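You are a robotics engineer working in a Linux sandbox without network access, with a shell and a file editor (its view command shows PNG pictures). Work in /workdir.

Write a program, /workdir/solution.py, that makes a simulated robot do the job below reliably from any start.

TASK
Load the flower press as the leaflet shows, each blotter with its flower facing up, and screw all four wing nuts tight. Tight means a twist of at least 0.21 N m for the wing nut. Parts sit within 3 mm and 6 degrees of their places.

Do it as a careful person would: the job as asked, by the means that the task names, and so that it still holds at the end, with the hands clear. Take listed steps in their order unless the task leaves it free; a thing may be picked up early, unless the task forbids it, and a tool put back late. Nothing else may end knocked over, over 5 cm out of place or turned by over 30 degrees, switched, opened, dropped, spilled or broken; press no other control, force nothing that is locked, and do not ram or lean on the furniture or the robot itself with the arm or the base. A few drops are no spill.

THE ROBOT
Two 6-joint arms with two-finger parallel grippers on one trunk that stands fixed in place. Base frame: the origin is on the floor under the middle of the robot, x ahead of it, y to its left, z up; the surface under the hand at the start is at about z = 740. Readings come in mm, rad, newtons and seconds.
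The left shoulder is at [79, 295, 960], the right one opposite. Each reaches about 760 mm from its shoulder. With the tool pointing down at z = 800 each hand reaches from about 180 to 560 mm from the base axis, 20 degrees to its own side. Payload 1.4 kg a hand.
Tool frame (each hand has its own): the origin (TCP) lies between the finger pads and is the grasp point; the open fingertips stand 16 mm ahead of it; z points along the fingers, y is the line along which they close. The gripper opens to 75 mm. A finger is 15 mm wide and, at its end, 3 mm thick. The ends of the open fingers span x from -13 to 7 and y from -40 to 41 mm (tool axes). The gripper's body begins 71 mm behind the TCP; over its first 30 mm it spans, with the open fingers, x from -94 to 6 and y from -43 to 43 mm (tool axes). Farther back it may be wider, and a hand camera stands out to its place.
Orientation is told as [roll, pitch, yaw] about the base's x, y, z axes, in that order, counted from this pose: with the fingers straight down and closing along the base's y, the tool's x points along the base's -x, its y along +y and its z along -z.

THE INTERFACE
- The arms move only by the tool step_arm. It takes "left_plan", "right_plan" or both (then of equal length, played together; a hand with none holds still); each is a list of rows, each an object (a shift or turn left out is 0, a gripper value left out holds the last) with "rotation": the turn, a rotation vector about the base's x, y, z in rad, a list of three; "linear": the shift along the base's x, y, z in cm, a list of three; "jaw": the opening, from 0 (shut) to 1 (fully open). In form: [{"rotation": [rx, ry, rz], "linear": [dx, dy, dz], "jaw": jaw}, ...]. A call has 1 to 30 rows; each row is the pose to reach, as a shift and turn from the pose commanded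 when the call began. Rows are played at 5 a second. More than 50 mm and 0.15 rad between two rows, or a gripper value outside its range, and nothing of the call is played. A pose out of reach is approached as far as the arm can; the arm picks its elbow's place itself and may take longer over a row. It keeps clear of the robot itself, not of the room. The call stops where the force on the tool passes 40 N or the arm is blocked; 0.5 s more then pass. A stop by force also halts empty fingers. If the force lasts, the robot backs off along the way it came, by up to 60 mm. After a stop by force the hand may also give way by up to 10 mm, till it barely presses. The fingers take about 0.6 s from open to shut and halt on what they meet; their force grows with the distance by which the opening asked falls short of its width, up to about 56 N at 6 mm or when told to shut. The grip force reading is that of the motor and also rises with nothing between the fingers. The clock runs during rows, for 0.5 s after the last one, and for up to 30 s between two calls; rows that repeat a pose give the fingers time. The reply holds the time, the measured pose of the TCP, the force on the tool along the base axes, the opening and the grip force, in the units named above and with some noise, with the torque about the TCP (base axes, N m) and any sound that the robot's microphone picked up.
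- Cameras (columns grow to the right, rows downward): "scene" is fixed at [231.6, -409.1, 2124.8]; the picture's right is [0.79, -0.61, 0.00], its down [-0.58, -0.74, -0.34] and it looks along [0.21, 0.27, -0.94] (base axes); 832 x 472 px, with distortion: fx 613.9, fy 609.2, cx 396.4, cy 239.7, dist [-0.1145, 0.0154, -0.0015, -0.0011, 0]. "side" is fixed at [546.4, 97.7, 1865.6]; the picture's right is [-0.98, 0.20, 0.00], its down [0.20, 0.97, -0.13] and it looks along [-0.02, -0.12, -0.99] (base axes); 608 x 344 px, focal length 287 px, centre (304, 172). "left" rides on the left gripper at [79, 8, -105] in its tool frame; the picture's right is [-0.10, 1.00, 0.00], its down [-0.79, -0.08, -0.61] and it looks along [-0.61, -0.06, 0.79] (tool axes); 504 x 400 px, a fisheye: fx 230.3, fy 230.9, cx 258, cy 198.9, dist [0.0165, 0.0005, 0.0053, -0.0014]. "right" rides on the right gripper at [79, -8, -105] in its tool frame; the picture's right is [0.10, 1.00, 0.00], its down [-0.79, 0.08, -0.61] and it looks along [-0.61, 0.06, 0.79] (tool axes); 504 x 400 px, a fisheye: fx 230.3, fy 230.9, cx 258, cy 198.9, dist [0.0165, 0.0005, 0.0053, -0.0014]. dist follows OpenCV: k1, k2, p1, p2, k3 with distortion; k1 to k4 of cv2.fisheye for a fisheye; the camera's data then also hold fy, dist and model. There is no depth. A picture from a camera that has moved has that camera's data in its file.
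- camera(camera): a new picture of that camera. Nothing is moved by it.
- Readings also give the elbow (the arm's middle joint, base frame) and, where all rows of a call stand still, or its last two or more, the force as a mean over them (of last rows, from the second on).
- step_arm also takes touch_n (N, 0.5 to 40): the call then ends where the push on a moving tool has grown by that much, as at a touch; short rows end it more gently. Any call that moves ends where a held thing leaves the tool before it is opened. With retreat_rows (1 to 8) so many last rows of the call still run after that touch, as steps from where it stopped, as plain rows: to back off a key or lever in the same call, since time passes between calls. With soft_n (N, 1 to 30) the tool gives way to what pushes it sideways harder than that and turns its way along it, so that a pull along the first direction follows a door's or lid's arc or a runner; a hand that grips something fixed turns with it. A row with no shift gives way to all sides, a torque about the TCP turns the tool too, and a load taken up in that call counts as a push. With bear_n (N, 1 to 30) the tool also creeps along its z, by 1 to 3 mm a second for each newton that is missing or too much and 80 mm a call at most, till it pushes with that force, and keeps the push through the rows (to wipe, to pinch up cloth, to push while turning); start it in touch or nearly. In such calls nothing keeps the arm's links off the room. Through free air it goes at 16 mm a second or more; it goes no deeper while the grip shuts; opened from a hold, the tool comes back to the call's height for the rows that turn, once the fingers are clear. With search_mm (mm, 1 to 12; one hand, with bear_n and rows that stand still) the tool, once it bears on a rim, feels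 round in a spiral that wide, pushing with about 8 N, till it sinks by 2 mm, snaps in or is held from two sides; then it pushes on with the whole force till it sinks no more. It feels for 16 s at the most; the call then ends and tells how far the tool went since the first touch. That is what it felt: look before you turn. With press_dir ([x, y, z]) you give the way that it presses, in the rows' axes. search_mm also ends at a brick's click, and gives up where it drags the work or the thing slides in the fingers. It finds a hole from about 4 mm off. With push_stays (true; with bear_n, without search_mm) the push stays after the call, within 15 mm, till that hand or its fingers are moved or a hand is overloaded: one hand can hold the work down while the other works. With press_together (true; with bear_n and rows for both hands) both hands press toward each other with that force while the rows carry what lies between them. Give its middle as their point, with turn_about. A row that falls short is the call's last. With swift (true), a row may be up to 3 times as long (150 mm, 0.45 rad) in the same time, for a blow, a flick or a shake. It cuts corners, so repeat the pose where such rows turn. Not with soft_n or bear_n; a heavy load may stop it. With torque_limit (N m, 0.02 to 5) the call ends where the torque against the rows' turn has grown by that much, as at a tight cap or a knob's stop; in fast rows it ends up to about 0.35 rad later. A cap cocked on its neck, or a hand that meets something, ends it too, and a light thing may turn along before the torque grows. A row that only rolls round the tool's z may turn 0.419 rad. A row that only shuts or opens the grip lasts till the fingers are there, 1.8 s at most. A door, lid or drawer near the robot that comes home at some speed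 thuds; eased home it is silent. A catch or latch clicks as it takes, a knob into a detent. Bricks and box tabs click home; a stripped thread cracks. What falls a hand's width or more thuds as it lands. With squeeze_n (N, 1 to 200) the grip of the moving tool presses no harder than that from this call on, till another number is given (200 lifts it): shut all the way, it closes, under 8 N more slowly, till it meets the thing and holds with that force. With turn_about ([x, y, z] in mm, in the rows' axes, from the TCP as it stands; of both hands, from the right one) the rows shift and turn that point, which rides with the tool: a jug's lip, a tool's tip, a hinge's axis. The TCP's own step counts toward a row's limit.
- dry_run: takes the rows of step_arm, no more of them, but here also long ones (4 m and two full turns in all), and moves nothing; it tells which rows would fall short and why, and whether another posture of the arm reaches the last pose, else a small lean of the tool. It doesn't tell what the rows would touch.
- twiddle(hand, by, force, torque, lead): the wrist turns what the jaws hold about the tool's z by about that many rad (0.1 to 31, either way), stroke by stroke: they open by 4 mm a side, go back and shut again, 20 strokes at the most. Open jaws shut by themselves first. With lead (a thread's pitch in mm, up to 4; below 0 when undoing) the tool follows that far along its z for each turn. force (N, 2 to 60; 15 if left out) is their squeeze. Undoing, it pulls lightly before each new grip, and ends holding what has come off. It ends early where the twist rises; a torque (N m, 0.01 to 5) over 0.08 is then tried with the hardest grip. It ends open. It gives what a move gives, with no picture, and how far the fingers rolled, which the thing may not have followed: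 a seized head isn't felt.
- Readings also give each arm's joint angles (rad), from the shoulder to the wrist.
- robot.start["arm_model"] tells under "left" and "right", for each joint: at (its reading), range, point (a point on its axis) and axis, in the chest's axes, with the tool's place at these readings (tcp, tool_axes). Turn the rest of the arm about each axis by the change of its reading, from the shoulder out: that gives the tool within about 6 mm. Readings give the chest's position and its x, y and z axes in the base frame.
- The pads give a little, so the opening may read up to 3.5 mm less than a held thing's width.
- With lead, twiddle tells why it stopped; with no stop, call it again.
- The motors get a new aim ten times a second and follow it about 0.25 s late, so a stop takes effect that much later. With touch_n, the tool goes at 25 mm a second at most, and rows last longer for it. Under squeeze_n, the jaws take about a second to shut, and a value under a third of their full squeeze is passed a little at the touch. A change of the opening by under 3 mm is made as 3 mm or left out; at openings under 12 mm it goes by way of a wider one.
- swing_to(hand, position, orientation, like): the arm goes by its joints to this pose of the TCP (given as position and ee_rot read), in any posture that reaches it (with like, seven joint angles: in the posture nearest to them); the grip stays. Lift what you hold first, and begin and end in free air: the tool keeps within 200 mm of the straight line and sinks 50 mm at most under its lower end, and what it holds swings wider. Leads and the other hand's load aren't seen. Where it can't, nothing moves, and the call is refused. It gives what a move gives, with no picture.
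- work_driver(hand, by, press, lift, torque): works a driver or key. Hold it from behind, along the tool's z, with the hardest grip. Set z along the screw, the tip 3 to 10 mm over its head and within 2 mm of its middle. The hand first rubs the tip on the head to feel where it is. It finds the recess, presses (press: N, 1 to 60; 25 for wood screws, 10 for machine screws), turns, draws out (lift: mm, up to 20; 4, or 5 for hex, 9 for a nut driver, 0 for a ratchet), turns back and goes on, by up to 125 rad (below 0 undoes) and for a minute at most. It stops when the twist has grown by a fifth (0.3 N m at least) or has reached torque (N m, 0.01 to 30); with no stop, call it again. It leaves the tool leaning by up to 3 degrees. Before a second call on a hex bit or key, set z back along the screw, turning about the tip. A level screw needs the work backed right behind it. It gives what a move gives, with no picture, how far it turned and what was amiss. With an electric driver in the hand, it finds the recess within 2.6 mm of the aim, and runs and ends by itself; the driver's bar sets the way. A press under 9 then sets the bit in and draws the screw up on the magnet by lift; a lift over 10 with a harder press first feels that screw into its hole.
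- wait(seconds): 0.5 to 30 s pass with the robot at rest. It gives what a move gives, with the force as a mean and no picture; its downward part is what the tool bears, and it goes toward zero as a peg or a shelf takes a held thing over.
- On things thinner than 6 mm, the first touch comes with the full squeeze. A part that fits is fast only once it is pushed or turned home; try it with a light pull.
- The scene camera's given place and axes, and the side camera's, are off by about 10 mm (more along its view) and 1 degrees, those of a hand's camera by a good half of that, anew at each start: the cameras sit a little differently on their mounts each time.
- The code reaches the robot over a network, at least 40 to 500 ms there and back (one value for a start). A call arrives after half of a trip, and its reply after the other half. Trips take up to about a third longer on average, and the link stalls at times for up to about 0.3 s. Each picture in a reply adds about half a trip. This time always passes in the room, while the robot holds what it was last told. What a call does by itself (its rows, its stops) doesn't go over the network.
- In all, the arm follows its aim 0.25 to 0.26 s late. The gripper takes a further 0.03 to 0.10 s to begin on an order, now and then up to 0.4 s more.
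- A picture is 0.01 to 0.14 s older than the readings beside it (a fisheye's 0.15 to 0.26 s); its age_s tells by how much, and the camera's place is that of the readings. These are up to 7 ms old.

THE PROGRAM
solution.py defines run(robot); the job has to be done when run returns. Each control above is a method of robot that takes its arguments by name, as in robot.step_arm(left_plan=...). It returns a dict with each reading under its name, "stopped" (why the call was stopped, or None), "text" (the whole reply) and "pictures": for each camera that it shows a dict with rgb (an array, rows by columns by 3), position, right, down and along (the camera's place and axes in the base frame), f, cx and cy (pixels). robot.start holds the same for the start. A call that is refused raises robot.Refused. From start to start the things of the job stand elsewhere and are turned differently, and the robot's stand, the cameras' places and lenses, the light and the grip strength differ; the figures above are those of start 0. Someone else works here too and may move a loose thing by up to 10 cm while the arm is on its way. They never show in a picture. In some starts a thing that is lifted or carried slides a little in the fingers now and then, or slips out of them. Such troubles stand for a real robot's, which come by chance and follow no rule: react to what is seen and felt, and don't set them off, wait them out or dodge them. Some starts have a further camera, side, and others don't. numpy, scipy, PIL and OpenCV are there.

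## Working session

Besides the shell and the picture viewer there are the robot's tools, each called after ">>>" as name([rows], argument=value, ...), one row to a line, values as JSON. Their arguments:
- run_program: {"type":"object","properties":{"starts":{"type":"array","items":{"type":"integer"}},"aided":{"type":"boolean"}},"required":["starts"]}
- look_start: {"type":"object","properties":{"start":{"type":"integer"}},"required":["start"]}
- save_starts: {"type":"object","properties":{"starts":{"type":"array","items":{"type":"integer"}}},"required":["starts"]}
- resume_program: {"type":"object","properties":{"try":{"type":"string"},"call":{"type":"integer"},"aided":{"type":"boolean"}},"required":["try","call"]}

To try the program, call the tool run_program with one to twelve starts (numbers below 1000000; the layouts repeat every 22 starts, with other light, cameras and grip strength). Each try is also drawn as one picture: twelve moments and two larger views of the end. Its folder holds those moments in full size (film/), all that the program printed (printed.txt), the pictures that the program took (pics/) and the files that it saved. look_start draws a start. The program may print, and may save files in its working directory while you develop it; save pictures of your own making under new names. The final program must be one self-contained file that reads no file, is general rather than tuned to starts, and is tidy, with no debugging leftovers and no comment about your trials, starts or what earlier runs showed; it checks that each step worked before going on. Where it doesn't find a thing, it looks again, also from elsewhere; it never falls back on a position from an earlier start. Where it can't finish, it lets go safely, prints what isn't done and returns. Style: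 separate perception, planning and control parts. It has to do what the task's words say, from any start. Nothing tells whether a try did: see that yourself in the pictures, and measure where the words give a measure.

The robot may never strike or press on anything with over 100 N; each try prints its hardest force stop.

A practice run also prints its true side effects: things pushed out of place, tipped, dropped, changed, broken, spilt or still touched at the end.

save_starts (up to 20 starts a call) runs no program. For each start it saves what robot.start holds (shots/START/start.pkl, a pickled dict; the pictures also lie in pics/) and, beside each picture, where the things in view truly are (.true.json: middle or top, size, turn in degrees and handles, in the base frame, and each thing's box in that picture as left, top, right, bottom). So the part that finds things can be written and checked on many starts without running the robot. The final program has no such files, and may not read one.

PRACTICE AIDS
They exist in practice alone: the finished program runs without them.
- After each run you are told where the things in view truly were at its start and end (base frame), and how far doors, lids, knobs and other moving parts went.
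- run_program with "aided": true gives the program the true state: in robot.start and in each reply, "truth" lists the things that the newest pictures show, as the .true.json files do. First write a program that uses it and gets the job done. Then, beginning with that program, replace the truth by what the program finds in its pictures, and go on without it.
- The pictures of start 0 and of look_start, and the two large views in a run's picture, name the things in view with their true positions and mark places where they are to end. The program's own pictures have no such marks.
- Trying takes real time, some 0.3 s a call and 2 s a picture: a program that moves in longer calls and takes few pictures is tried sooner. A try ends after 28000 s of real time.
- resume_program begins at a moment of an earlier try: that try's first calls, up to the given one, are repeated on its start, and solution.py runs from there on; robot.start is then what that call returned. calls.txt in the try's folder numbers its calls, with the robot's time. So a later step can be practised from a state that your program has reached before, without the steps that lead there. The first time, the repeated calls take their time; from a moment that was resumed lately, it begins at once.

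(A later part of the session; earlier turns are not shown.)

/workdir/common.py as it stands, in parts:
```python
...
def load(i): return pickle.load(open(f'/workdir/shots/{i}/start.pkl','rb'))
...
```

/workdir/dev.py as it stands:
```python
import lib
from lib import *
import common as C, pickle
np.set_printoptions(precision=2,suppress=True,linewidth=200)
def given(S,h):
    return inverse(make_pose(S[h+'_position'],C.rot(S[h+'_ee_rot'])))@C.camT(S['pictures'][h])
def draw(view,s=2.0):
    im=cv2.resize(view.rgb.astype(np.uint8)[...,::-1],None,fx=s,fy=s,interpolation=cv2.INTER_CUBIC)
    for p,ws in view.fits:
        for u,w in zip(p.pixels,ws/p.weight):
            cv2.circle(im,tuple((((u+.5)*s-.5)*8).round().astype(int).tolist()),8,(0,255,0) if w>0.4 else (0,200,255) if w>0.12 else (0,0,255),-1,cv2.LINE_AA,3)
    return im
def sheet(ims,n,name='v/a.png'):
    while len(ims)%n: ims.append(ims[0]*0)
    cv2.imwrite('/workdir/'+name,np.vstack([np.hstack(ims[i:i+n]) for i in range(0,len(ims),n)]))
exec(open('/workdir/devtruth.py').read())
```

```bash
cd /workdir && cat src/p2_vision.py
```

```text
# ======================================================================================
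# Perception: pictures, and fitting the shapes to the edges in them
# ======================================================================================

class View:
    """A hand camera's fisheye picture together with the pose it was taken from."""

    def __init__(self, picture, pose):
        self.rgb = picture["rgb"].astype(np.float32)
        self.focal = np.array([picture["f"], picture["fy"]])
        self.centre = np.array([picture["cx"], picture["cy"]])
        self.distortion = np.r_[np.asarray(picture["dist"])[3::-1], 1.0]
        self.size = np.array(self.rgb.shape[1::-1])
        self.pose = pose
        self.table_colour = np.array([190.0, 170.0, 135.0])
        self.fits = []

    @property
    def eye(self):
        return self.pose[:3, 3]

    def project(self, points):
        local = (points - self.eye) @ self.pose[:3, :3]
        radius = np.maximum(np.hypot(local[..., 0], local[..., 1]), 1e-9)
        angle = np.arctan2(radius, local[..., 2])
        bent = np.where(angle < 1.5, angle * np.polyval(self.distortion, angle ** 2), 10.0)
        return self.centre + self.focal * local[..., :2] * (bent / radius)[..., None]

    def rays(self, pixels):
        flat = (pixels - self.centre) / self.focal
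        bent = np.maximum(np.linalg.norm(flat, axis=-1), 1e-9)
        angle = bent
        for _ in range(6):
            angle = bent / np.polyval(self.distortion, angle ** 2)
        local = np.concatenate([flat * (np.sin(angle) / bent)[..., None], np.cos(angle)[..., None]], -1)
        return local @ self.pose[:3, :3].T

    def sensitivity(self, points):
        """Pixels that each point moves per mm along each axis (points by 2 by 3)."""
        return (self.project(points[:, None] + 0.01 * np.eye(3)) - self.project(points)[:, None]).swapaxes(1, 2) / 0.01

    def shows(self, pixels, margin=4):
        within = ((pixels > margin) & (pixels < self.size - 1 - margin)).all(-1)
        return within & (np.linalg.norm((pixels - self.centre) / self.focal, axis=-1) < 1.09)

    def sample(self, pixels, image=None):
        """The image's values at a two-dimensional array of pixel places."""
        places = pixels.astype(np.float32)
        return cv2.remap(self.rgb if image is None else image, places[..., 0], places[..., 1], cv2.INTER_CUBIC,
                         borderMode=cv2.BORDER_REPLICATE)

    def likeness(self, colours, name, tolerance=1.0):
        """How well colours match a named one, from 0 to 1; brightness may differ more than hue."""
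        gap = np.log(np.maximum(colours, 0) + 12) - np.log(self.table_colour * COLOURS[name] + 12)
        brightness = gap.mean(-1)
        hue = np.linalg.norm(gap - brightness[..., None], axis=-1)
        return np.exp(-0.5 * ((hue / (0.11 * tolerance)) ** 2 + (brightness / (0.4 * tolerance)) ** 2))


def unhidden(view, points, blockers):
    """Which points the camera sees past the blockers, each given as a pose and boxes."""
    reach = np.linalg.norm(points - view.eye, axis=1)
    directions = (points - view.eye) / reach[:, None]
    free = np.ones(len(points), bool)
    for pose, boxes in blockers:
        free &= first_hits(apply(inverse(pose), view.eye), directions @ pose[:3, :3], boxes) > reach - 0.6
    return free


class Probes:
    """Places where the model expects an edge in a picture, and the edges found near each of them."""

    CANDIDATES = 4

    def __init__(self, view, points, outward, tangent, colours, owners):
        self.view, self.points, self.colours, self.owners = view, points, colours, owners
        self.pixels = view.project(points)
        sensitivity = view.sensitivity(points)
        along = np.einsum("nij,nj->ni", sensitivity, tangent)
        self.along = unit(along)
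        across = self.along[:, ::-1] * [1, -1]
        self.across = across * np.sign(np.einsum("ni,nij,nj->n", across, sensitivity, outward))[:, None]
        self.gain = np.einsum("ni,nij->nj", self.across, sensitivity)
        self.weight = np.clip(np.linalg.norm(along, axis=1), 0.2, 1.0)
        self.offsets = self.quality = None

    def motion(self, pivot):
        """Pixels that each edge moves outward per unit of a twist about the pivot."""
        return np.hstack([self.gain, np.cross(self.points - pivot, self.gain)])

    def search(self, reach):
        """Finds the best steps from each face's own colour to another within so many pixels."""
        steps = np.arange(-reach - 2.5, reach + 2.51, 0.5)
        line = self.pixels[:, None] + self.across[:, None] * steps[:, None]
        profile = np.mean([self.view.sample(line + self.along[:, None] * side) for side in (-1.0, 0.0, 1.0)], 0)
        slope = np.linalg.norm(profile[:, 6:-4] - profile[:, 4:-6], axis=2)
        inside, outside = (profile[:, :-10] + profile[:, 2:-8]) / 2, (profile[:, 8:-2] + profile[:, 10:]) / 2
        contrast = np.linalg.norm(inside - outside, axis=2) / (np.linalg.norm(inside + outside, axis=2) / 2 + 60)
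        quality = np.zeros_like(slope)
        for name in set(self.colours):
            rows = self.colours == name
            tolerance = 1.7 if name in ("steel", "washer", "nut", "finger") else 1.0
            within, beyond = (self.view.likeness(side[rows], name, tolerance) for side in (inside, outside))
            quality[rows] = np.sqrt(within) * np.clip(0.6 + 2 * (within - beyond), 0.05, 1)
        quality *= np.clip((contrast - 0.03) / 0.15, 0, 1)
        before, after = np.roll(slope, 1, 1), np.roll(slope, -1, 1)
        quality *= (slope > before) & (slope >= after) & (slope > 0.4 * ndimage.maximum_filter1d(slope, 9, axis=1))
        quality[:, [0, -1]] = 0
        places = steps[5:-5] + 0.25 * (before - after) / np.minimum(before + after - 2 * slope, -1e-6)
        best = np.argsort(-quality, axis=1)[:, :self.CANDIDATES]
        self.quality = np.take_along_axis(quality, best, 1)
        self.offsets = np.where(self.quality > 0, np.take_along_axis(places, best, 1), 0)
        return self

    def match(self, predicted, scale):
        """For predicted offsets: the offset of the best edge near each, and how much it counts."""
        weights = self.quality / (1 + ((self.offsets - predicted[..., None]) / scale) ** 2) ** 2
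        return self.offsets[np.arange(len(self.offsets)), weights.argmax(-1)], weights.max(-1) * self.weight

    def best_guess(self, motion, starts=128):
        """The change that lays most edges on found ones, tried from many starting guesses.

        The motion is in pixels per standard deviation of independent unknowns, and so is the result.
        """
        directions = np.linalg.eigh(motion.T @ motion)[1][:, -10:]
        motion = motion @ directions
        guesses = 1.2 * np.random.default_rng(0).standard_normal((starts, motion.shape[1]))
        guesses[0] = 0
        for scale in (8, 6, 4, 3, 2, 1.5, 1.2, 1):
            targets, weights = self.match(guesses @ motion.T, scale)
            weighted = (weights / scale ** 2)[:, None] * motion.T
            guesses = np.linalg.solve(weighted @ motion + np.eye(motion.shape[1]), weighted @ targets[..., None])[..., 0]
        scores = self.match(guesses @ motion.T, 1.5)[1].sum(1) - 0.5 * (guesses ** 2).sum(1)
        return directions @ guesses[scores.argmax()]


def nut_outline(view, pose):
    """Points, outward ways and tangents along a wing nut's silhouette."""
    parts = [apply(pose, part) for part in NUT_PARTS]
    pixels = [view.project(part).astype(np.float32) for part in parts]
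    hulls = [cv2.convexHull(flat, returnPoints=False)[:, 0] for flat in pixels]
    for part, hull in zip(parts, hulls):
        corners = part[np.r_[hull, hull[0]]]
        lengths = np.r_[0, np.cumsum(np.linalg.norm(np.diff(corners, axis=0), axis=1))]
        places = np.arange(0.8, lengths[-1], 1.6)
        sides = np.searchsorted(lengths, places) - 1
        tangent = unit(corners[sides + 1] - corners[sides])
        points = corners[sides] + tangent * (places - lengths[sides])[:, None]
        outward = unit(np.cross(tangent, view.eye - points))
        outward *= np.sign(((points - part.mean(0)) * outward).sum(1))[:, None]
        keep = np.array([all(cv2.pointPolygonTest(flat[ring], pixel, False) < 0 for flat, ring in zip(pixels, hulls))
                         for pixel in view.project(points + outward).tolist()], bool)
        yield points[keep], outward[keep], tangent[keep]


def expected_edges(view, body):
    """Points, outward ways, tangents and colour of the body's edges that face the camera."""
    rotation = body.pose[:3, :3]
    for edges in body.edges:
        points = apply(body.pose, edges.points * [1, body.squash, 1])
        outward, normal = edges.outward @ rotation.T, rotation @ edges.normal
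        toward = unit(view.eye - points)
        keep = toward @ normal > 0.25
        if edges.needs_wall:
            keep &= (toward * outward).sum(1) > 0.3
        yield points[keep], outward[keep], np.cross(normal, outward[keep]), edges.colour
    if body.kind == "nut":
        for outline in nut_outline(view, body.pose):
            yield *outline, "nut"
    if body.kind == "base":
        axis = rotation[:, 2]
        for stud, side in itertools.product(STUDS, (-1, 1)):
            line = apply(body.pose, stud_tip(*stud)) - np.arange(2.5, STUD_TOP - BASE_HEIGHT - 2, 3.0)[:, None] * axis
            sideways = np.cross(axis, unit(view.eye - line))
            keep = np.linalg.norm(sideways, axis=1) > 0.2
            outward = side * unit(sideways[keep])
            yield line[keep] + STUD_RADIUS * outward, outward, np.tile(axis, (len(outward), 1)), "steel"


def lay_probes(view, bodies, blockers, farthest=430.0):
    """Probes on all the visible edges of the bodies; None if there are hardly any."""
    parts = [(points, outward, tangent, np.full(len(points), colour, object), np.full(len(points), index))
             for index, body in enumerate(bodies) for points, outward, tangent, colour in expected_edges(view, body)]
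    if not parts:
        return None
    columns = [np.concatenate(column) for column in zip(*parts)]
    keep = view.shows(view.project(columns[0])) & (np.linalg.norm(columns[0] - view.eye, axis=1) < farthest)
    points, outward = columns[0][keep], columns[1][keep]
    lifted = points + unit(view.eye - points) * np.where(columns[3][keep] == "steel", 6.0, 0.0)[:, None]
    keep[keep] = unhidden(view, lifted - 1.2 * outward, blockers) & unhidden(view, lifted + 1.2 * outward, blockers)
    return Probes(view, *(column[keep] for column in columns)) if keep.sum() >= 8 else None


def finger_probes(view, opening):
    """Probes on the fingers' outlines, for a view whose pose is given in the tool frame."""
    levels = np.arange(15.0, -42.0, -1.5)
    back, thickness = (np.interp(-levels, -FINGER_Z, values) for values in (FINGER_BACK, FINGER_THICKNESS))
    points, outward, tangent = [], [], []
    for side in (-1, 1):
        inner = side * opening / 2
        for x, y, sense in ((back, inner + 0 * levels, -side), (FINGER_FRONT + 0 * levels, inner + side * thickness, side)):
            curve = np.stack([x, y, levels], 1)
            points.append(curve)
            tangent.append(unit(np.gradient(curve, axis=0)))
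            outward.append(np.tile([0.0, sense, 0.0], (len(curve), 1)))
        points.append(np.tile([FINGER_FRONT, inner + side * FINGER_THICKNESS[0] / 2, FINGER_TIP], (6, 1)))
        tangent.append(np.tile([0.0, 1.0, 0.0], (6, 1)))
        outward.append(np.tile(UP, (6, 1)))
    points = np.concatenate(points)
    return Probes(view, points, np.concatenate(outward), np.concatenate(tangent),
                  np.full(len(points), "finger", object), np.zeros(len(points), int))


def fit_mount(shots, nominal):
    """The camera's true pose in the tool frame, from (picture, opening) shots of the empty fingers."""
    deviations = np.repeat([7.0, 0.008], 3)
    stiffness = np.diag(deviations ** -2)
    views = [View(picture, nominal) for picture, _ in shots]
    for view in views:
        view.table_colour = np.median(view.rgb[:view.size[1] // 4, view.size[0] // 4:-view.size[0] // 4], axis=(0, 1))
    probes = finger_probes(views[0], shots[0][1]).search(30)
    mount, swelling = nudged(nominal, deviations * probes.best_guess(-probes.motion(views[0].eye) * deviations)), 0.0
    for scale in (4.0, 3.0, 2.0, 1.0, 0.7, 0.7):
        information, pull, support = np.zeros((7, 7)), np.zeros(7), []
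        information[:6, :6], pull[:6] = stiffness, stiffness @ twist_between(mount, nominal)
        information[6, 6] = 4.0
        for view, (_, opening) in zip(views, shots):
            view.pose = mount
            probes = finger_probes(view, opening).search(8)
            motion = np.c_[-probes.motion(view.eye), np.ones(len(probes.points))]
            targets, weights = probes.match(np.full(len(motion), swelling), scale)
            information += motion.T * weights @ motion
            pull += motion.T @ (weights * targets)
            support.append(weights.mean())
        step = np.linalg.solve(information, pull)
        mount, swelling = nudged(mount, step[:6]), step[6]
    return mount, np.mean(support)
```

```bash
cd /workdir && cat src/p3_scene.py src/p5_control.py
```

```text
# ======================================================================================
# Perception: one estimate of the arms' errors and of all the things, refined by every picture
# ======================================================================================

class Arm:
    """An arm's kinematics, and the learned difference between its readings and where the tool truly is."""

    # Rows: joint offsets, sag per N m, backlash, twist of the arm's root, twist of the tool, and what is
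    # left over at the present posture.
    EXPECTED = np.array([[0] * 6, [0, 0.6e-3, 1e-3, 5e-3, 2e-3, 0], [-1.7e-3, -0.3e-3, 0.2e-3, 0.2e-3, -0.3e-3, -0.5e-3],
                         [0, 0, 0, 0, -0.012, 0], [0] * 6, [0] * 6], float)
    DEVIATION = np.array([[0.012, 0.02, 0.015, 0.05, 0.035, 0.05], [1e-5, 1e-3, 1e-3, 3e-3, 3e-3, 1e-5],
                          [0.6e-3, 0.3e-3, 0.3e-3, 0.3e-3, 0.5e-3, 0.4e-3], [9, 9, 9, 0.005, 0.012, 0.005],
                          [1.5, 1.5, 2.0, 0.006, 0.006, 0.006], [0.5, 0.5, 0.5, 0.0015, 0.0015, 0.0015]])
    LINK_WEIGHTS = np.array([0.0, 12.8, 9.8, 3.9, 3.9, 5.9])
    carrier = None

    def __init__(self, model, chest, block):
        joints = [index for index, axis in enumerate(model["axis"]) if np.any(axis)]
        self.at, self.limits = np.array(model["at"])[joints], np.array(model["range"])[joints]
        self.points, self.axes = np.array(model["point"])[joints] + chest, unit(np.array(model["axis"])[joints])
        self.tool_at = squared_up(make_pose(np.array(model["tcp"]) + chest, np.array(model["tool_axes"]).T))
        self.block, self.errors = block, self.EXPECTED.copy()
        self.angles, self.slack = self.at.copy(), np.zeros(6)
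        self.opening, self.mount = FULL_OPENING, None
        self.pose = self.true_pose(self.angles)
        self._lay_out()

    def forward(self, angles):
        """The tool's pose and the joints' points and axes at these angles."""
        moved, points, axes = np.eye(4), [], []
        for point, axis, change in zip(self.points, self.axes, angles - self.at):
            points.append(apply(moved, point))
            axes.append(moved[:3, :3] @ axis)
            rotation = turn(axis * change)
            moved = moved @ make_pose(point - rotation @ point, rotation)
        return moved @ self.tool_at, np.array(points), np.array(axes)

    def _lay_out(self):
        """Measures the links with the arm straight ahead and the tool down, for the inverse kinematics."""
        angles = self.at.copy()
        for _ in range(6):
            tool, points, axes = self.forward(angles)
            angles[0] += np.arctan2(axes[1, 0], axes[1, 1]) * axes[0, 2]
            angles[3:] += np.linalg.solve(axes[3:].T, turn_between(tool, TOOL_DOWN)) * (abs(axes[1, 0]) < 1e-3)
        wrist = points[5] + axes[5] * (axes[5] @ (points[4] - points[5]))
        self.straight, self.senses = angles, np.sign(axes.sum(1))
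        self.wrist_in_tool = apply(inverse(tool), wrist)
        in_plane = np.vstack([points[:4], wrist]) @ [1, 0, -1j]
        self.links = np.diff(in_plane)

    def inverse(self, pose):
        """Angles that put the tool at the pose, and the room left to the limits (below 0: out of reach)."""
        wrist = apply(pose, self.wrist_in_tool) - self.points[0]
        bearing = np.arctan2(wrist[1], wrist[0])
        pitch, roll, spin = Rotation.from_matrix(turn(-UP * bearing) @ pose[:3, :3] @ TOOL_DOWN).as_euler("YXZ")
        root, upper, lower, last = self.links
        span = np.hypot(*wrist[:2]) - 1j * wrist[2] - root - last * np.exp(1j * pitch)
        cosine = (abs(span) ** 2 - abs(upper) ** 2 - abs(lower) ** 2) / (2 * abs(upper * lower))
        elbow = np.arccos(np.clip(cosine, -1, 1)) - np.angle(lower / upper)
        shoulder = np.angle(span / (upper + lower * np.exp(1j * elbow)))
        angles = self.straight + self.senses * [bearing, shoulder, elbow, pitch - shoulder - elbow, roll, spin]
        stretch = (abs(upper) + abs(lower) - abs(span)) / 200
        return angles, min(stretch, (angles - self.limits[:, 0]).min(), (self.limits[:, 1] - angles).min())

    def deflection(self, angles):
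        """How far each joint truly stands from its reading."""
        tool, points, axes = self.forward(angles)
        middles = np.array([points[0], points[1:3].mean(0), points[2:4].mean(0), points[4], points[5],
                            points[5] + 50 * tool[:3, 2]])
        levers = np.triu(np.ones((6, 6)))[..., None] * (middles[None] - points[:, None])
        torques = (np.cross(np.einsum("jlk,l->jk", levers, self.LINK_WEIGHTS), -UP) * axes).sum(1) / 1000
        return self.errors[0] + self.errors[1] * torques + self.errors[2] * self.slack

    def _root_and_tip(self):
        root = make_pose(self.points[0])
        return nudged(root, self.errors[3]) @ inverse(root), nudged(np.eye(4), self.errors[4] + self.errors[5])

    def true_pose(self, angles):
        root, tip = self._root_and_tip()
        return root @ self.forward(angles + self.deflection(angles))[0] @ tip

    def angles_for(self, pose):
        """Readings at which the tool truly is at the pose, and the room left to the limits."""
        root, tip = self._root_and_tip()
        angles, room = self.inverse(inverse(root) @ pose @ inverse(tip))
        angles = angles - self.deflection(angles - self.errors[0])
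        return angles, min(room, self.inverse(self.forward(angles)[0])[1])

    def set_angles(self, angles):
        self.slack = np.clip(self.slack + (angles - self.angles) / 0.003, -1, 1)
        self.angles = angles
        self.pose = self.true_pose(angles)

    @property
    def position(self):
        return self.pose[:3, 3]

    def shape(self):
        return self.pose, hand_boxes(self.opening)

    def state(self):
        return self.errors

    def restore(self, state, change):
        self.errors = state + change.reshape(6, 6)
        self.pose = self.true_pose(self.angles)

    def twist_per_change(self):
        state, pose, columns = self.errors, self.pose, []
        for step in np.diag(self.DEVIATION.ravel() * 0.01):
            self.restore(state, step)
            columns.append(twist_between(pose, self.pose) / step.sum())
        self.errors, self.pose = state, pose
        return np.array(columns).T


class Scene:
    """The arms and the things found so far, with the joint covariance of all their states."""

    def __init__(self, start):
        self.covariance = np.zeros((0, 0))
        self.bodies = []
        self.arms = {name: Arm(start["arm_model"][name], np.array(start["chest position"]),
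                               self._new_block(np.diag(Arm.DEVIATION.ravel() ** 2))) for name in ("left", "right")}

    def _new_block(self, covariance):
        size = len(self.covariance)
        self.covariance = np.pad(self.covariance, (0, len(covariance)))
        self.covariance[size:, size:] = covariance
        return slice(size, size + len(covariance))

    def add(self, kind, pose, covariance, carrier=None):
        self.bodies.append(Body(kind, pose, carrier, self._new_block(covariance)))
        return self.bodies[-1]

    def reset(self, body, pose, covariance, carrier=None):
        """Gives a body a new pose and carrier, with a covariance in the base's axes, and forgets the old."""
        body.put(pose, carrier)
        self.covariance[body.block] = self.covariance[:, body.block] = 0
        self.loosen(body, covariance)

    def loosen(self, body, covariance):
        axes = body.twist_per_change()
        self.covariance[body.block, body.block] += axes.T @ covariance @ axes

    def arm_moved(self, arm, angles):
        """Takes new joint readings; what was learned for the old posture alone fades."""
        kept = np.exp(-np.linalg.norm(angles - arm.angles) / 0.4) * 0.97 if np.abs(angles - arm.angles).max() > 1.5e-3 else 1
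        local = slice(arm.block.stop - 6, arm.block.stop)
        self.covariance[local] *= kept
        self.covariance[:, local] *= kept
        self.covariance[local, local] += np.diag((1 - kept ** 2) * Arm.DEVIATION[5] ** 2)
        arm.errors = arm.errors * np.array([1, 1, 1, 1, 1, kept])[:, None]
        arm.set_angles(angles)

    def of_kind(self, *kinds):
        return [body for body in self.bodies if body.kind in kinds]

    def riding_on(self, *carriers):
        """The given bodies and all that ride on them."""
        return [body for body in self.bodies if any(link in carriers for link in body.chain())]

    def blockers(self, arm):
        return [(body.pose, body.boxes) for body in self.bodies] + [arm.shape()]

    def view_from(self, arm, picture):
        """The picture as a view, with its reference colour taken from the bare table in it."""
        view = View(picture, arm.pose @ arm.mount)
        across = np.arange(-260.0, 261.0, 13.0)
        points = np.stack(np.meshgrid(view.eye[0] + 60 + across, view.eye[1] + across, [TABLE_Z]), -1).reshape(-1, 3)
        points = points[view.shows(view.project(points))]
        points = points[unhidden(view, points + UP, self.blockers(arm))]
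        colours = view.sample(view.project(points)[None])[0] if len(points) else np.zeros((0, 3))
        woody = (colours[:, 0] > colours[:, 2] * 0.95) & (colours[:, 1] > 70)
        if woody.sum() > 20:
            view.table_colour = np.median(colours[woody], axis=0)
        return view

    def absorb(self, view, arm, bodies, least_support=0.4):
        """Refines the estimate by these bodies' edges in the view, and notes how well each is borne out.

        Nothing changes, and the result is False, if the picture bears out too few of the edges.
        """
        members = list(self.arms.values()) + self.bodies
        states = [member.state() for member in members]
        values, vectors = np.linalg.eigh(self.covariance)
        root = vectors * np.sqrt(np.maximum(values, 0))
        arm_twists = arm.twist_per_change()

        def settle(guess):
            change = root @ guess
            for member, state in zip(members, states):
                member.restore(state, change[member.block])
            view.pose = arm.pose @ arm.mount

        def linearise():
            probes = lay_probes(view, bodies, self.blockers(arm))
            if probes is None:
                return None, None
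            motion = np.zeros((len(probes.points), len(root)))
            motion[:, arm.block] = -probes.motion(arm.position) @ arm_twists
            for index in np.unique(probes.owners):
                rows = probes.owners == index
                for link in bodies[index].chain():
                    twists = arm_twists if link is arm else link.twist_per_change()
                    motion[rows, link.block] += probes.motion(link.position)[rows] @ twists
            return probes, motion @ root

        for body in bodies:
            body.seen = body.support = 0.0
        guess = np.zeros(len(root))
        probes, motion = linearise()
        if probes is not None:
            doubt = np.percentile(np.linalg.norm(motion, axis=1), 80)
            if doubt > 0.8:
                guess = probes.search(int(min(4 + 3 * doubt, 45))).best_guess(motion)
        for scales in ((2.5, 1.8), (1.3, 1.0), (0.8, 0.7, 0.7)):
            settle(guess)
            probes, motion = linearise()
            if probes is None:
                settle(0 * guess)
                return False
            probes.search(5)
            start = motion @ guess
            for scale in scales:
                targets, weights = probes.match(motion @ guess - start, scale)
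                information = motion.T * weights @ motion + np.eye(len(root))
                guess = np.linalg.solve(information, motion.T @ (weights * (targets + start)))

        weights = probes.match(motion @ guess - start, 1.5)[1]
        for index, body in enumerate(bodies):
            body.seen = probes.weight[probes.owners == index].sum()
            body.support = weights[probes.owners == index].sum() / max(body.seen, 1e-9)
        view.fits.append((probes, weights))
        if weights.sum() < least_support * probes.weight.sum():
            settle(0 * guess)
            return False
        settle(guess)
        self.covariance = root @ np.linalg.solve(information, root.T)
        return True


# ======================================================================================
# Control: one hand's moves, grips and looks
# ======================================================================================

class Hand:
    """Drives one arm by the poses its tool is truly to have, and feeds the scene with its readings and pictures."""

    ROWS_PER_CALL = 30

    def __init__(self, robot, scene, name):
        self.robot, self.scene, self.name, self.arm = robot, scene, name, scene.arms[name]
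        self.side = 1 if name == "left" else -1
        self.take_in(robot.start)
        self.commanded = self.reading
        picture = robot.start["pictures"][name]
        camera = make_pose(picture["position"], np.array([picture["right"], picture["down"], picture["along"]]).T)
        self.arm.mount = squared_up(inverse(self.reading) @ camera)

    @property
    def pose(self):
        return self.arm.pose

    def take_in(self, reply):
        rotation = Rotation.from_euler("xyz", reply[self.name + "_ee_rot"]).as_matrix() @ TOOL_DOWN
        self.reading = make_pose(reply[self.name + "_position"], rotation)
        self.force = np.array(reply[self.name + "_force"])
        self.stopped = reply.get("stopped")
        self.arm.opening = reply[self.name + "_width"]
        self.scene.arm_moved(self.arm, self.arm.inverse(self.reading)[0])

    def play(self, commands, opening=None, **options):
        """Plays poses, given as the readings they are to bring; False if they were cut short."""
        for first in range(0, len(commands), self.ROWS_PER_CALL):
            part = commands[first:first + self.ROWS_PER_CALL]
            twists = [twist_between(self.commanded, command) for command in part]
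            rows = [{"linear": (twist[:3] / 10).tolist(), "rotation": twist[3:].tolist()} for twist in twists]
            if opening is not None:
                rows[0]["jaw"] = float(np.clip(opening / FULL_OPENING, 0, 1))
            self.take_in(self.robot.step_arm(**{self.name + "_plan": rows}, **options))
            self.commanded = self.reading if self.stopped else part[-1]
            if self.stopped:
                return False
        return True

    def reading_for(self, pose):
        return self.arm.forward(self.arm.angles_for(pose)[0])[0]

    def _glide(self, ends, speed, hold, **options):
        commands = [self.commanded]
        for end in ends:
            start = commands[-1]
            twist = twist_between(start, end)
            rows = int(np.ceil(max(np.linalg.norm(twist[:3]) / speed, np.linalg.norm(twist[3:]) / 0.13, 1)))
            commands += [nudged(start, twist * (row + 1) / rows) for row in range(rows)]
        return self.play(commands[1:] + commands[-1:] * hold, **options)

    def move(self, *poses, speed=30.0, hold=1, **options):
        """Moves straight from pose to pose, at so many mm a row."""
        return self._glide([self.reading_for(pose) for pose in poses], speed, hold, **options)

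    def step(self, *poses, speed=10.0, hold=1, **options):
        """Like move, but keeps the present lag behind the command, which suits short ways."""
        lag = twist_between(self.reading, self.commanded)
        return self._glide([nudged(self.reading_for(pose), lag) for pose in poses], speed, hold, **options)

    def set_opening(self, opening, **options):
        return self.play([self.commanded] * 2, opening, **options)

    def picture(self):
        return self.robot.camera(camera=self.name)["pictures"][self.name]

    def look(self, bodies=None):
        self.view = self.scene.view_from(self.arm, self.picture())
        return self.scene.absorb(self.view, self.arm, self.scene.bodies if bodies is None else bodies)

    def calibrate_camera(self):
        shots = []
        for opening in (34.0, 46.0, 60.0, FULL_OPENING):
            self.set_opening(opening)
            shots.append((self.picture(), self.arm.opening))
        self.arm.mount, support = fit_mount(shots, self.arm.mount)
        return support
```

```bash
cd /workdir && cat rig.py && cat solution.py && cat build.py sh.py
```

```text
"""dev rig: logging robot wrapper, checkpoints"""
import sys, pickle, time, os
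sys.path.insert(0,'/workdir')
from dev import *
class Rec:
    def __init__(self,robot,verbose=False):
        self.r=robot; self.start=robot.start; self.Refused=robot.Refused; self.n=0; self.log=[]; self.verbose=verbose; self.last=robot.start
    def __getattr__(self,k):
        f=getattr(self.r,k)
        def g(**kw):
            rep=f(**kw); self.n+=1
            if k!='camera' and k!='dry_run': self.last=rep
            else: self.lastpic=rep
            self.log.append((self.n,k,kw,{a:b for a,b in rep.items() if a!='pictures'}))
            extra=[l for l in rep['text'].split('\n') if not l.startswith(('left','right','chest','clock'))]
            if k!='camera' and (extra or rep.get('stopped')): print('   #',self.n,k,rep.get('stopped'),extra)
            return rep
        return g
def save(name,R,*state):
    hs=[x for x in state if isinstance(x,Hand)]
    for h in hs: h.robot=None; h.view=None
    pickle.dump((R.n,state),open(name+'.pkl','wb'))
    for h in hs: h.robot=R
    print('checkpoint',name,'call',R.n)
def restore(path,robot):
    n,state=pickle.load(open('/workdir/runs/'+path+'.pkl','rb')); R=Rec(robot); R.n=n
    for h in state:
        if isinstance(h,Hand): h.robot=R; h.take_in(robot.start)
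    return (R,)+state
def tool(p,yaw=0,tilt=0,bearing=None):
    """tool down, yawed, then leaned outward along bearing"""
    b=yaw if bearing is None else bearing
    return make_pose(p,turn(np.array([np.sin(b),-np.cos(b),0])*tilt)@turn(UP*yaw)@TOOL_DOWN)
def lean_for(h,p,yaw=0,margin=0.06):
    b=np.arctan2(*(np.array(p)-h.arm.points[0])[1::-1])
    for t in np.arange(0,0.8,0.02):
        if h.arm.angles_for(tool(p,yaw,t,b))[1]>margin: return tool(p,yaw,t,b)
    raise Exception('unreachable %s'%p)
def boot(robot):
    R=Rec(robot); sc=truth_scene(Scene(R.start),R.start['truth'],3)
    L,Rt=Hand(R,sc,'left'),Hand(R,sc,'right')
    for h in (L,Rt):
        h.move(tool([460,250*h.side,900],0,0.25)); print('mount support',h.calibrate_camera()); print(h.look())
        h.move(tool([420,330*h.side,880],0.4*h.side,0.1)); print(h.look())
        h.move(tool([420,130*h.side,880],-0.2*h.side,0.1)); print(h.look())
        h.move(tool([330,330*h.side,900],0,0)); print(h.look())
    return R,sc,L,Rt
shots=[]
def snap(h,tag=''):
    ok=h.look(); im=draw(h.view,2.0); cv2.putText(im,f'{h.robot.n} {tag}',(8,24),0,0.8,(255,255,255),2); cv2.imwrite(f'snap_{h.robot.n:04d}.png',im)
    shots.append((h.robot.n,tag,h.robot.lastpic['pictures'][h.name],h.view.pose,h.pose,h.arm.opening,[(b.kind,b.pose) for b in h.scene.bodies],h.robot.lastpic.get('truth')))
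    return ok
def dump(R): pickle.dump((shots,R.log),open('log.pkl','wb'))
def tr(R,name,near=None):
    T=[t for t in getattr(R,'lastpic',R.last).get('truth',[]) if name in t['name']]
    if near is not None: T=sorted(T,key=lambda t:np.linalg.norm(np.array(t['centre'])-near))[:1]
    return [(t['centre'],t['yaw'],t['tilt']) for t in T]
def err(h,g): return twist_between(g,h.pose)*[1,1,1,57.3,57.3,57.3]
def settle(h,g,tol=1.0,n=4):
    for i in range(n):
        if np.abs(err(h,g)[:3]).max()<tol: break
        h.step(g)
def pitched(h,frame,local,extra=0,margin=0.05,least=0):
    """tool over a body's frame, pitched until reachable"""
    for t in np.arange(least,0.8,0.02):
        g=frame@tool(local,0,t)@make_pose([extra,0,0])
        if min(h.arm.angles_for(shifted(g,[0,0,z]))[1] for z in (0,40))>margin: return g,t
    raise Exception('unreachable')
def pick_plate(h,body,squeeze=10):
    sc=h.scene; th=THICKNESS[body.kind]
    _,t=pitched(h,body.pose,[0,0,12])
    goal=lambda: body.pose@tool([0,0,-th/2-3],0,t)@make_pose([0,0,-16])
    h.move(shifted(h.pose,[0,0,max(0,860-h.pose[2,3])]),shifted(goal(),[0,0,80]),opening=60); snap(h,'over')
    h.move(shifted(goal(),[0,0,25])); snap(h,'near'); settle(h,shifted(goal(),[0,0,22]),1.5)
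    h.step(goal(),speed=8); settle(h,goal(),1.2); snap(h,'at'); print('tilt',t,'grasp err',err(h,goal()))
    h.set_opening(0,squeeze_n=squeeze); print('width',h.arm.opening,h.robot.last[h.name+'_grasp_force'])
    sc.reset(body,body.pose,spread(1.5,1,0.02,0.03),h.arm)
    h.move(shifted(h.pose,[0,0,25]),speed=8); snap(h,'lifted'); print('lifted',body.local[:3,3],body.support,h.arm.opening,tr(h.robot,'',body.position),body.position,np.degrees(lean_of(body.pose)))
def holes(body,base,stack):
    z=-THICKNESS[body.kind]/2
    return np.array([apply(inverse(base.pose)@body.pose,[e*58,0,z])-stud_tip(stack,e) for e in (-1,1)])
def refresh(sc):
    for b in sc.bodies:
        b.boxes,b.edges=shape_of(b.kind); b.squash=getattr(b,'squash',1.0)
def put_plate(h,body,base,stack,height):
    sc=h.scene; th=THICKNESS[body.kind]; R=h.robot
    if body.kind=='felt': body.squash=(h.arm.opening+0.4)/46
    goal=lambda z: base.pose@level_pose(0,44*stack,68+th/2+z,0)@inverse(body.local)
    def look(tag):
        sc.loosen(body,spread(.2,.2,.004,.002)); sc.loosen(base,spread(.2,1e-3,1e-5,.002)); ok=snap(h,tag); print(R.n,tag,ok,'holes',holes(body,base,stack).ravel(),'sup %.2f %.2f'%(body.support,base.support),'F',h.force); return holes(body,base,stack)
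    h.move(shifted(h.pose,[0,0,60]),goal(25),speed=25); look('above')
    h.move(goal(8)); look('hover')
    for attempt in range(8):
        for i in range(5):
            h.step(goal(2.5)); e=look('hover')
            if np.linalg.norm(e[:,:2],axis=1).max()<0.9 and e[:,2].min()>0.5: break
        h.step(goal(-6),speed=3); e=look('down')
        if e[:,2].max()<-2: break
    else: raise Exception('no go')
    h.step(goal(height-68+5),speed=6); look('seated')
    h.set_opening(56); body.squash=1; sc.reset(body,base.pose@level_pose(0,44*stack,height+th/2,0),spread(.4,1,.003,.005),base)
    h.move(shifted(h.pose,[0,0,80])); snap(h,'left'); print(body.support,body.local[:3,3],tr(R,'',body.position),tr(R,'base'))
def park(h): h.move(shifted(h.pose,[0,0,max(0,860-h.pose[2,3])]),tool([330,330*h.side,900],0,0))
def pick_nut(h,w,squeeze=15):
    sc=h.scene; R=h.robot
    fr=lambda: level_pose(*w.position,wrap(yaw_of(w.pose),np.pi)); _,t=pitched(h,fr(),[0,0,12],margin=0.03)
    goal=lambda: fr()@tool([0,0,4],0,t)@make_pose([1,0,-9])
    h.move(shifted(h.pose,[0,0,max(0,860-h.pose[2,3])]),shifted(goal(),[0,0,80]),opening=42); snap(h,'over')
    h.move(shifted(goal(),[0,0,26])); snap(h,'near'); settle(h,shifted(goal(),[0,0,20]),1.5)
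    h.step(goal(),speed=8); settle(h,goal(),1.0); snap(h,'at'); print('tilt',t,'grasp err',err(h,goal()))
    h.set_opening(0,squeeze_n=squeeze); print('width',h.arm.opening,h.robot.last[h.name+'_grasp_force'])
    sc.reset(w,w.pose,spread(.5,.3,0.02,0.05),h.arm)
    h.move(shifted(h.pose,[0,0,25]),speed=8); snap(h,'lifted'); print('lifted',w.local[:3,3],w.support,h.arm.opening,tr(R,'nut',w.position),w.position,np.degrees(lean_of(w.pose)))
def roll(h,angle,dz=0,rate=0.4,hold=1,**kw):
    n=int(np.ceil(abs(angle)/rate)); c=h.commanded
    cs=[c@make_pose([0,0,dz*(i+1)/n],turn(UP*angle*(i+1)/n)) for i in range(n)]
    return h.play(cs+cs[-1:]*hold,**kw)
import sys; sys.path.insert(0,'/workdir')
from rig import *
def run(robot):
    R,sc,L,Rt=restore('014_start6/seated',robot); refresh(sc)
    base=sc.of_kind('base')[0]; h=L
    try:
        w=sc.of_kind('nut')[0]; stack,end=1,-1
        hy=lambda: yaw_of(h.pose@make_pose([0,0,0],TOOL_DOWN))
        def look(tag):
            sc.loosen(w,spread(.05,.05,.002,.08)); sc.loosen(base,spread(.6,1e-3,1e-5,.015)); ok=snap(h,tag)
            q6=h.arm.inverse(h.commanded)[0][5]-h.arm.angles[5]; n=tr(R,'nut',w.position); b=tr(R,'base')
            print(R.n,tag,ok,'hand %.1f lag6 %.0f est %.0f'%(np.degrees(hy()),q6*1000,np.degrees(yaw_of(w.pose))),'F',R.last.get('left_mean force'),'Tz',R.last['left_torque'][2],'w',h.arm.opening,R.last['left_grasp_force'],n,b,'rel',n and b and n[0][1]-b[0][1])
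        axis=lambda: apply(base.pose,stud_tip(stack,end))
        def twist(angle,dz=0,rate=0.35,hold=1,**kw):
            n=int(np.ceil(abs(angle)/rate)); p=h.commanded; piv=h.reading[:3,3]+axis()-h.pose[:3,3]; ax=h.reading[:3,:3]@h.pose[:3,:3].T@UP
            cs=[swung(p,piv,ax*angle*(i+1)/n) for i in range(n)]
            return h.play(cs+cs[-1:]*hold,swift=True,**kw)
        def regrip(sq):
            h.set_opening(46); sc.reset(w,base.pose@level_pose(*(stud_tip(stack,end)-[0,0,4.5]),yaw_of(w.pose)-yaw_of(base.pose)),spread(.1,.5,0.002,0.08),base); look('open')
            g=lambda yaw: tool(np.r_[axis()[:2],w.position[2]-5],yaw)@make_pose([3,0,-16])
            y=wrap(yaw_of(w.pose)+np.pi/2+0.35,np.pi)-0.35; y0=hy()
            n=6; cs=[h.reading_for(g(y0+(y-y0)*(i+1)/n)) for i in range(n)]; h.play(cs+cs[-1:],swift=True); look('back'); settle(h,g(y)); print(err(h,g(y)))
            h.set_opening(0,squeeze_n=sq); look('shut')
        for sq,steps in ((12,12),(25,10),(200,12)):
            regrip(sq)
            for k in range(steps):
                twist(-0.09,hold=2); look('more')
        h.set_opening(46); look('open')
    finally: dump(R)
import glob,sys
def source(pattern='p*'): return ''.join(open(f).read() for f in sorted(glob.glob(f'/workdir/src/{pattern}.py')))
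if __name__=='__main__':
    s=source()
    open('/workdir/lib.py','w').write(s)
    if len(sys.argv)>1:
        extra=''.join('\n\n'+open(f).read() for f in sys.argv[1:] if f!='final')
        open('/workdir/solution.py','w').write(s.rstrip()+'\n'+extra)
import sys,glob,cv2,numpy as np
run=sys.argv[1]; ns=sys.argv[2].split(','); cols=int(sys.argv[3]) if len(sys.argv)>3 else 2; s=float(sys.argv[4]) if len(sys.argv)>4 else 0.85
ims=[cv2.resize(cv2.imread(f'/workdir/runs/{run}/snap_{int(n):04d}.png'),None,fx=s,fy=s,interpolation=cv2.INTER_AREA) for n in ns]
while len(ims)%cols: ims.append(ims[0]*0)
cv2.imwrite('/workdir/v/a.png',np.vstack([np.hstack(ims[i:i+cols]) for i in range(0,len(ims),cols)]))
```

View /workdir/start0/pics/000_scene.png

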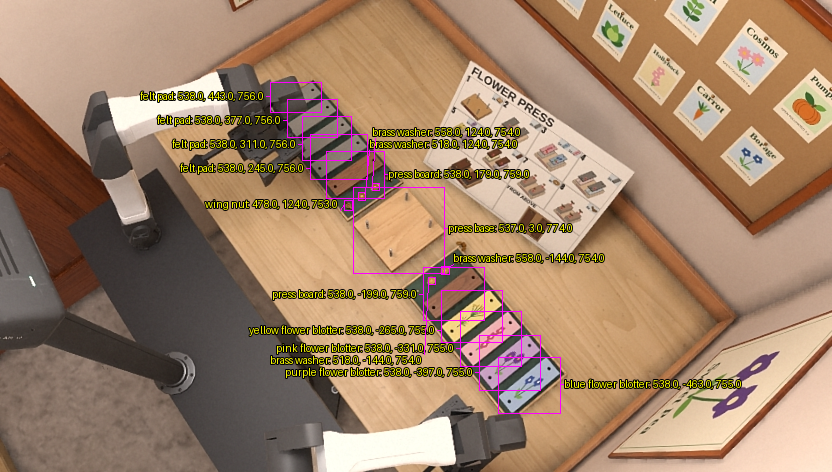

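```bash
cd /workdir && cat dev.py devtruth.py | head -150; ls runs; ls shots/0 shots/0/pics; python3 -c "
import json
d=json.load(open('shots/1/pics/000_scene.true.json')); print(d if not isinstance(d,list) else d[:20])"
```

```text
import lib
from lib import *
import common as C, pickle
np.set_printoptions(precision=2,suppress=True,linewidth=200)
def given(S,h):
    return inverse(make_pose(S[h+'_position'],C.rot(S[h+'_ee_rot'])))@C.camT(S['pictures'][h])
def draw(view,s=2.0):
    im=cv2.resize(view.rgb.astype(np.uint8)[...,::-1],None,fx=s,fy=s,interpolation=cv2.INTER_CUBIC)
    for p,ws in view.fits:
        for u,w in zip(p.pixels,ws/p.weight):
            cv2.circle(im,tuple((((u+.5)*s-.5)*8).round().astype(int).tolist()),8,(0,255,0) if w>0.4 else (0,200,255) if w>0.12 else (0,0,255),-1,cv2.LINE_AA,3)
    return im
def sheet(ims,n,name='v/a.png'):
    while len(ims)%n: ims.append(ims[0]*0)
    cv2.imwrite('/workdir/'+name,np.vstack([np.hstack(ims[i:i+n]) for i in range(0,len(ims),n)]))
exec(open('/workdir/devtruth.py').read())
def truth_scene(sc,truth,loose=0.5):
    T0=[t for t in truth if t['size'][1]==140]
    for side in (1,-1):
        ts=sorted([t for t in T0 if t['centre'][1]*side>0],key=lambda t:t['centre'][1]*side); P=np.array([t['centre'][:2] for t in ts]); d=unit(P[-1]-P[0])
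        c=P.mean(0)-d*(FIRST_PLATE_Y+132); tr=sc.add('tray',level_pose(*c,740,np.arctan2(d[1],d[0])-np.pi/2),spread(loose,1e-3,1e-5,loose/150))
        for k,t in enumerate(ts):
            kind=t['name'].split()[0]; kind='board' if kind=='press' else kind
            sc.add(kind,level_pose(*apply(tr.pose,[0,FIRST_PLATE_Y+66*k,13+THICKNESS[kind]/2]),wrap(yaw_of(tr.pose),np.pi)),spread(.1,.05,2e-4,1e-3),tr)
        for x in (-20,20): sc.add('washer',tr.pose@level_pose(x,SMALL_PARTS_Y,14,0),spread(.5,.05,2e-4,5e-4),tr)
    b=[t for t in truth if t['name']=='press base'][0]
    sc.add('base',level_pose(*b['centre'][:2],740,np.radians(b['yaw']+90)),spread(max(loose,.5),1e-3,1e-5,0.01))
    return sc
003_start11
004_start0
005_start0
005_start6
005_start8
006_start6
006_start8
007_start6
008_start20
008_start6
009_start6
010_start6
011_start6
012_start6
013_start6
014_start6
015_start6
shots/0:
pics
start.pkl

shots/0/pics:
000_left.json
000_left.png
000_left.true.json
000_right.json
000_right.png
000_right.true.json
000_scene.json
000_scene.png
000_scene.true.json
000_side.json
000_side.png
000_side.true.json
{'time_s': 0.0, 'things': [{'name': 'press base', 'centre': [545.0, -73.0, 774.0], 'size': [150.0, 160.0, 68.0], 'yaw': -90.0, 'tilt': 0, 'foot_top_z': [740.0, 808.0], 'box': [370, 170, 473, 267]}, {'name': 'felt pad', 'centre': [488.0, 393.0, 756.0], 'size': [46.0, 140.0, 6.0], 'yaw': -90.0, 'tilt': 0, 'foot_top_z': [753.0, 759.0], 'box': [280, 67, 299, 82]}, {'name': 'pink flower blotter', 'centre': [493.0, -382.0, 755.0], 'size': [46.0, 140.0, 4.0], 'yaw': -90.0, 'tilt': 0, 'foot_top_z': [753.0, 757.0], 'box': [471, 312, 538, 376]}, {'name': 'felt pad', 'centre': [488.0, 327.0, 756.0], 'size': [46.0, 140.0, 6.0], 'yaw': -90.0, 'tilt': 0, 'foot_top_z': [753.0, 759.0],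 'box': [279, 84, 317, 123]}, {'name': 'yellow flower blotter', 'centre': [492.0, -316.0, 755.0], 'size': [46.0, 140.0, 4.0], 'yaw': -90.0, 'tilt': 0, 'foot_top_z': [753.0, 757.0], 'box': [449, 288, 515, 351]}, {'name': 'press board', 'centre': [488.0, 129.0, 759.0], 'size': [46.0, 140.0, 12.0], 'yaw': -90.0, 'tilt': 0, 'foot_top_z': [753.0, 765.0], 'box': [307, 140, 371, 194]}, {'name': 'felt pad', 'centre': [488.0, 261.0, 756.0], 'size': [46.0, 140.0, 6.0], 'yaw': -90.0, 'tilt': 0, 'foot_top_z': [753.0, 759.0], 'box': [285, 103, 334, 142]}, {'name': 'blue flower blotter', 'centre': [494.0, -514.0, 755.0], 'size': [46.0, 140.0, 4.0], 'yaw': -90.0, 'tilt': 0, 'foot_top_z': [753.0, 757.0], 'box': [518, 361, 585, 428]}, {'name': 'felt pad', 'centre': [488.0, 195.0, 756.0], 'size': [46.0, 140.0, 6.0], 'yaw': -90.0, 'tilt': 0, 'foot_top_z': [753.0, 759.0], 'box': [290, 122, 352, 173]}, {'name': 'purple flower blotter', 'centre': [493.0, -448.0, 755.0], 'size': [46.0, 140.0, 4.0], 'yaw': -90.0, 'tilt': 0, 'foot_top_z': [753.0, 757.0], 'box': [494, 337, 561, 403]}, {'name': 'press board', 'centre': [492.0, -250.0, 759.0], 'size': [46.0, 140.0, 12.0], 'yaw': -90.0, 'tilt': 0, 'foot_top_z': [753.0, 765.0], 'box': [427, 264, 494, 326]}, {'name': 'brass washer', 'centre': [468.0, 74.0, 754.0], 'size': [18.0, 18.0, 2.0], 'yaw': -90.0, 'tilt': 0, 'foot_top_z': [753.0, 755.0], 'box': [344, 187, 353, 195]}, {'name': 'brass washer', 'centre': [508.0, 74.0, 754.0], 'size': [18.0, 18.0, 2.0], 'yaw': -90.0, 'tilt': 0, 'foot_top_z': [753.0, 755.0], 'box': [359, 176, 367, 183]}, {'name': 'brass washer', 'centre': [472.0, -195.0, 754.0], 'size': [18.0, 18.0, 2.0], 'yaw': -90.0, 'tilt': 0, 'foot_top_z': [753.0, 755.0], 'box': [430, 277, 439, 286]}, {'name': 'brass washer', 'centre': [512.0, -195.0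, 754.0], 'size': [18.0, 18.0, 2.0], 'yaw': -90.0, 'tilt': 0, 'foot_top_z': [753.0, 755.0], 'box': [445, 265, 453, 274]}, {'name': 'wing nut', 'centre': [428.0, 74.0, 753.0], 'size': [32.0, 13.0, 16.0], 'yaw': -90.0, 'tilt': 0, 'foot_top_z': [745.0, 761.0], 'box': [329, 196, 340, 207]}]}
```

```bash
cd /workdir && python3 -c "
import cv2,numpy as np
a=[cv2.imread(f'shots/{s}/pics/000_{h}.png') for s in (1,3) for h in ('left','right')]
cv2.imwrite('v/a.png',np.vstack([np.hstack(a[:2]),np.hstack(a[2:])]))
import json,glob
seen=set()
for s in range(22):
    for f in glob.glob(f'shots/{s}/pics/*.true.json'):
        for t in json.load(open(f))['things']:
            if t['tilt']>2 and (s,tuple(t['centre'])) not in seen: seen.add((s,tuple(t['centre']))); print(s,t['name'],t['centre'],t['yaw'],t['tilt'],t['foot_top_z'])
import pickle
for s in range(22):
    S=pickle.load(open(f'shots/{s}/start.pkl','rb')); print(s,S['left_position'],S['right_position'],S['chest position'],list(S['pictures']),np.round(S['pictures']['scene']['position']))
"
```

```text
3 press board [579.0, 234.0, 754.0] 92.0 7 [740.0, 769.0]
4 wing nut [540.0, 113.0, 751.0] 127.0 90 [745.0, 758.0]
11 wing nut [340.0, 324.0, 746.0] -85.0 122 [736.0, 755.0]
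13 press board [541.0, -54.0, 759.0] -83.0 16 [745.0, 773.0]
13 wing nut [435.0, -23.0, 746.0] 68.0 90 [740.0, 753.0]
14 press board [468.0, -259.0, 758.0] -96.0 5 [746.0, 771.0]
15 wing nut [552.0, 107.0, 751.0] -9.0 90 [745.0, 758.0]
18 wing nut [464.0, 208.0, 751.0] -100.0 90 [745.0, 758.0]
0 [331.6, 212.3, 997.5] [272.4, -449.0, 961.3] [0.1, -0.1, 960.1] ['scene', 'right', 'left', 'side'] [ 232. -409. 2125.]
1 [299.9, 147.5, 963.7] [255.7, -471.0, 1005.5] [0.0, 0.1, 960.0] ['scene', 'right', 'left', 'side'] [ 230. -319. 1801.]
2 [306.8, 128.9, 963.1] [344.0, -192.7, 962.9] [0.0, 0.0, 959.9] ['scene', 'right', 'left', 'side'] [ 773.  142. 1816.]
3 [340.7, 197.7, 962.5] [283.4, -426.9, 960.2] [0.1, -0.0, 960.0] ['scene', 'right', 'left', 'side'] [ 2.240e+02 -1.000e+00  1.849e+03]
4 [346.7, 188.9, 962.7] [274.8, -442.9, 982.5] [-0.1, -0.1, 960.0] ['scene', 'right', 'left', 'side'] [ -19. -216. 2126.]
5 [304.5, 250.7, 963.3] [291.6, -415.4, 999.9] [0.1, 0.1, 960.0] ['scene', 'right', 'left', 'side'] [  44.   15. 1497.]
6 [251.2, 475.6, 962.4] [270.8, -448.8, 1005.4] [0.0, -0.1, 960.0] ['scene', 'right', 'left', 'side'] [ 296.   94. 1881.]
7 [265.1, 458.1, 961.7] [259.6, -471.9, 960.6] [0.1, -0.0, 960.0] ['scene', 'right', 'left', 'side'] [ 136. -201. 1825.]
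8 [249.1, 476.2, 963.9] [271.6, -448.2, 960.9] [0.1, 0.1, 960.1] ['scene', 'right', 'left', 'side'] [ 284.  -58. 1880.]
9 [300.7, 147.1, 963.4] [256.8, -468.8, 1004.9] [-0.0, -0.1, 960.1] ['scene', 'right', 'left', 'side'] [ 127.   58. 2165.]
10 [321.8, 224.3, 962.2] [292.8, -410.7, 989.4] [-0.0, -0.2, 960.0] ['scene', 'right', 'left', 'side'] [ 206.  -50. 1842.]
11 [326.9, 367.6, 962.8] [308.4, -378.0, 960.1] [0.2, 0.0, 960.0] ['scene', 'right', 'left', 'side'] [ 580.  224. 1873.]
12 [275.3, 282.4, 963.4] [303.0, -390.5, 959.5] [0.1, 0.0, 960.1] ['scene', 'right', 'left', 'side'] [ 242.  373. 1835.]
13 [347.7, 309.2, 962.6] [294.2, -412.8, 960.7] [-0.0, -0.1, 960.0] ['scene', 'right', 'left', 'side'] [2.820e+02 1.000e+00 1.871e+03]
14 [297.9, 151.5, 1028.7] [258.3, -470.6, 994.9] [0.1, -0.0, 960.1] ['scene', 'right', 'left', 'side'] [ 534.   55. 1876.]
15 [246.7, 479.2, 1000.1] [273.8, -443.5, 960.6] [0.0, 0.1, 959.9] ['scene', 'right', 'left', 'side'] [ 218. -179. 1843.]
16 [251.6, 475.2, 963.2] [272.2, -451.8, 961.7] [-0.0, 0.2, 960.1] ['scene', 'right', 'left', 'side'] [3.500e+01 1.000e+00 1.483e+03]
17 [309.4, 371.4, 998.6] [309.0, -375.4, 961.3] [-0.2, -0.1, 960.1] ['scene', 'right', 'left', 'side'] [  63.  -92. 1833.]
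18 [336.1, 205.9, 984.8] [295.1, -411.7, 961.1] [0.0, 0.0, 960.0] ['scene', 'right', 'left', 'side'] [ 272.   68. 1870.]
19 [324.2, 324.4, 1008.9] [302.3, -391.6, 959.6] [0.2, 0.1, 960.0] ['scene', 'right', 'left', 'side'] [  35.   10. 1484.]
20 [284.6, 274.5, 1022.1] [305.9, -384.9, 960.5] [0.1, 0.1, 960.0] ['scene', 'right', 'left', 'side'] [ 250.  382. 1839.]
21 [296.6, 263.6, 963.6] [301.6, -390.2, 961.1] [0.0, 0.1, 959.9] ['scene', 'right', 'left', 'side'] [ 282.  383. 1841.]
```

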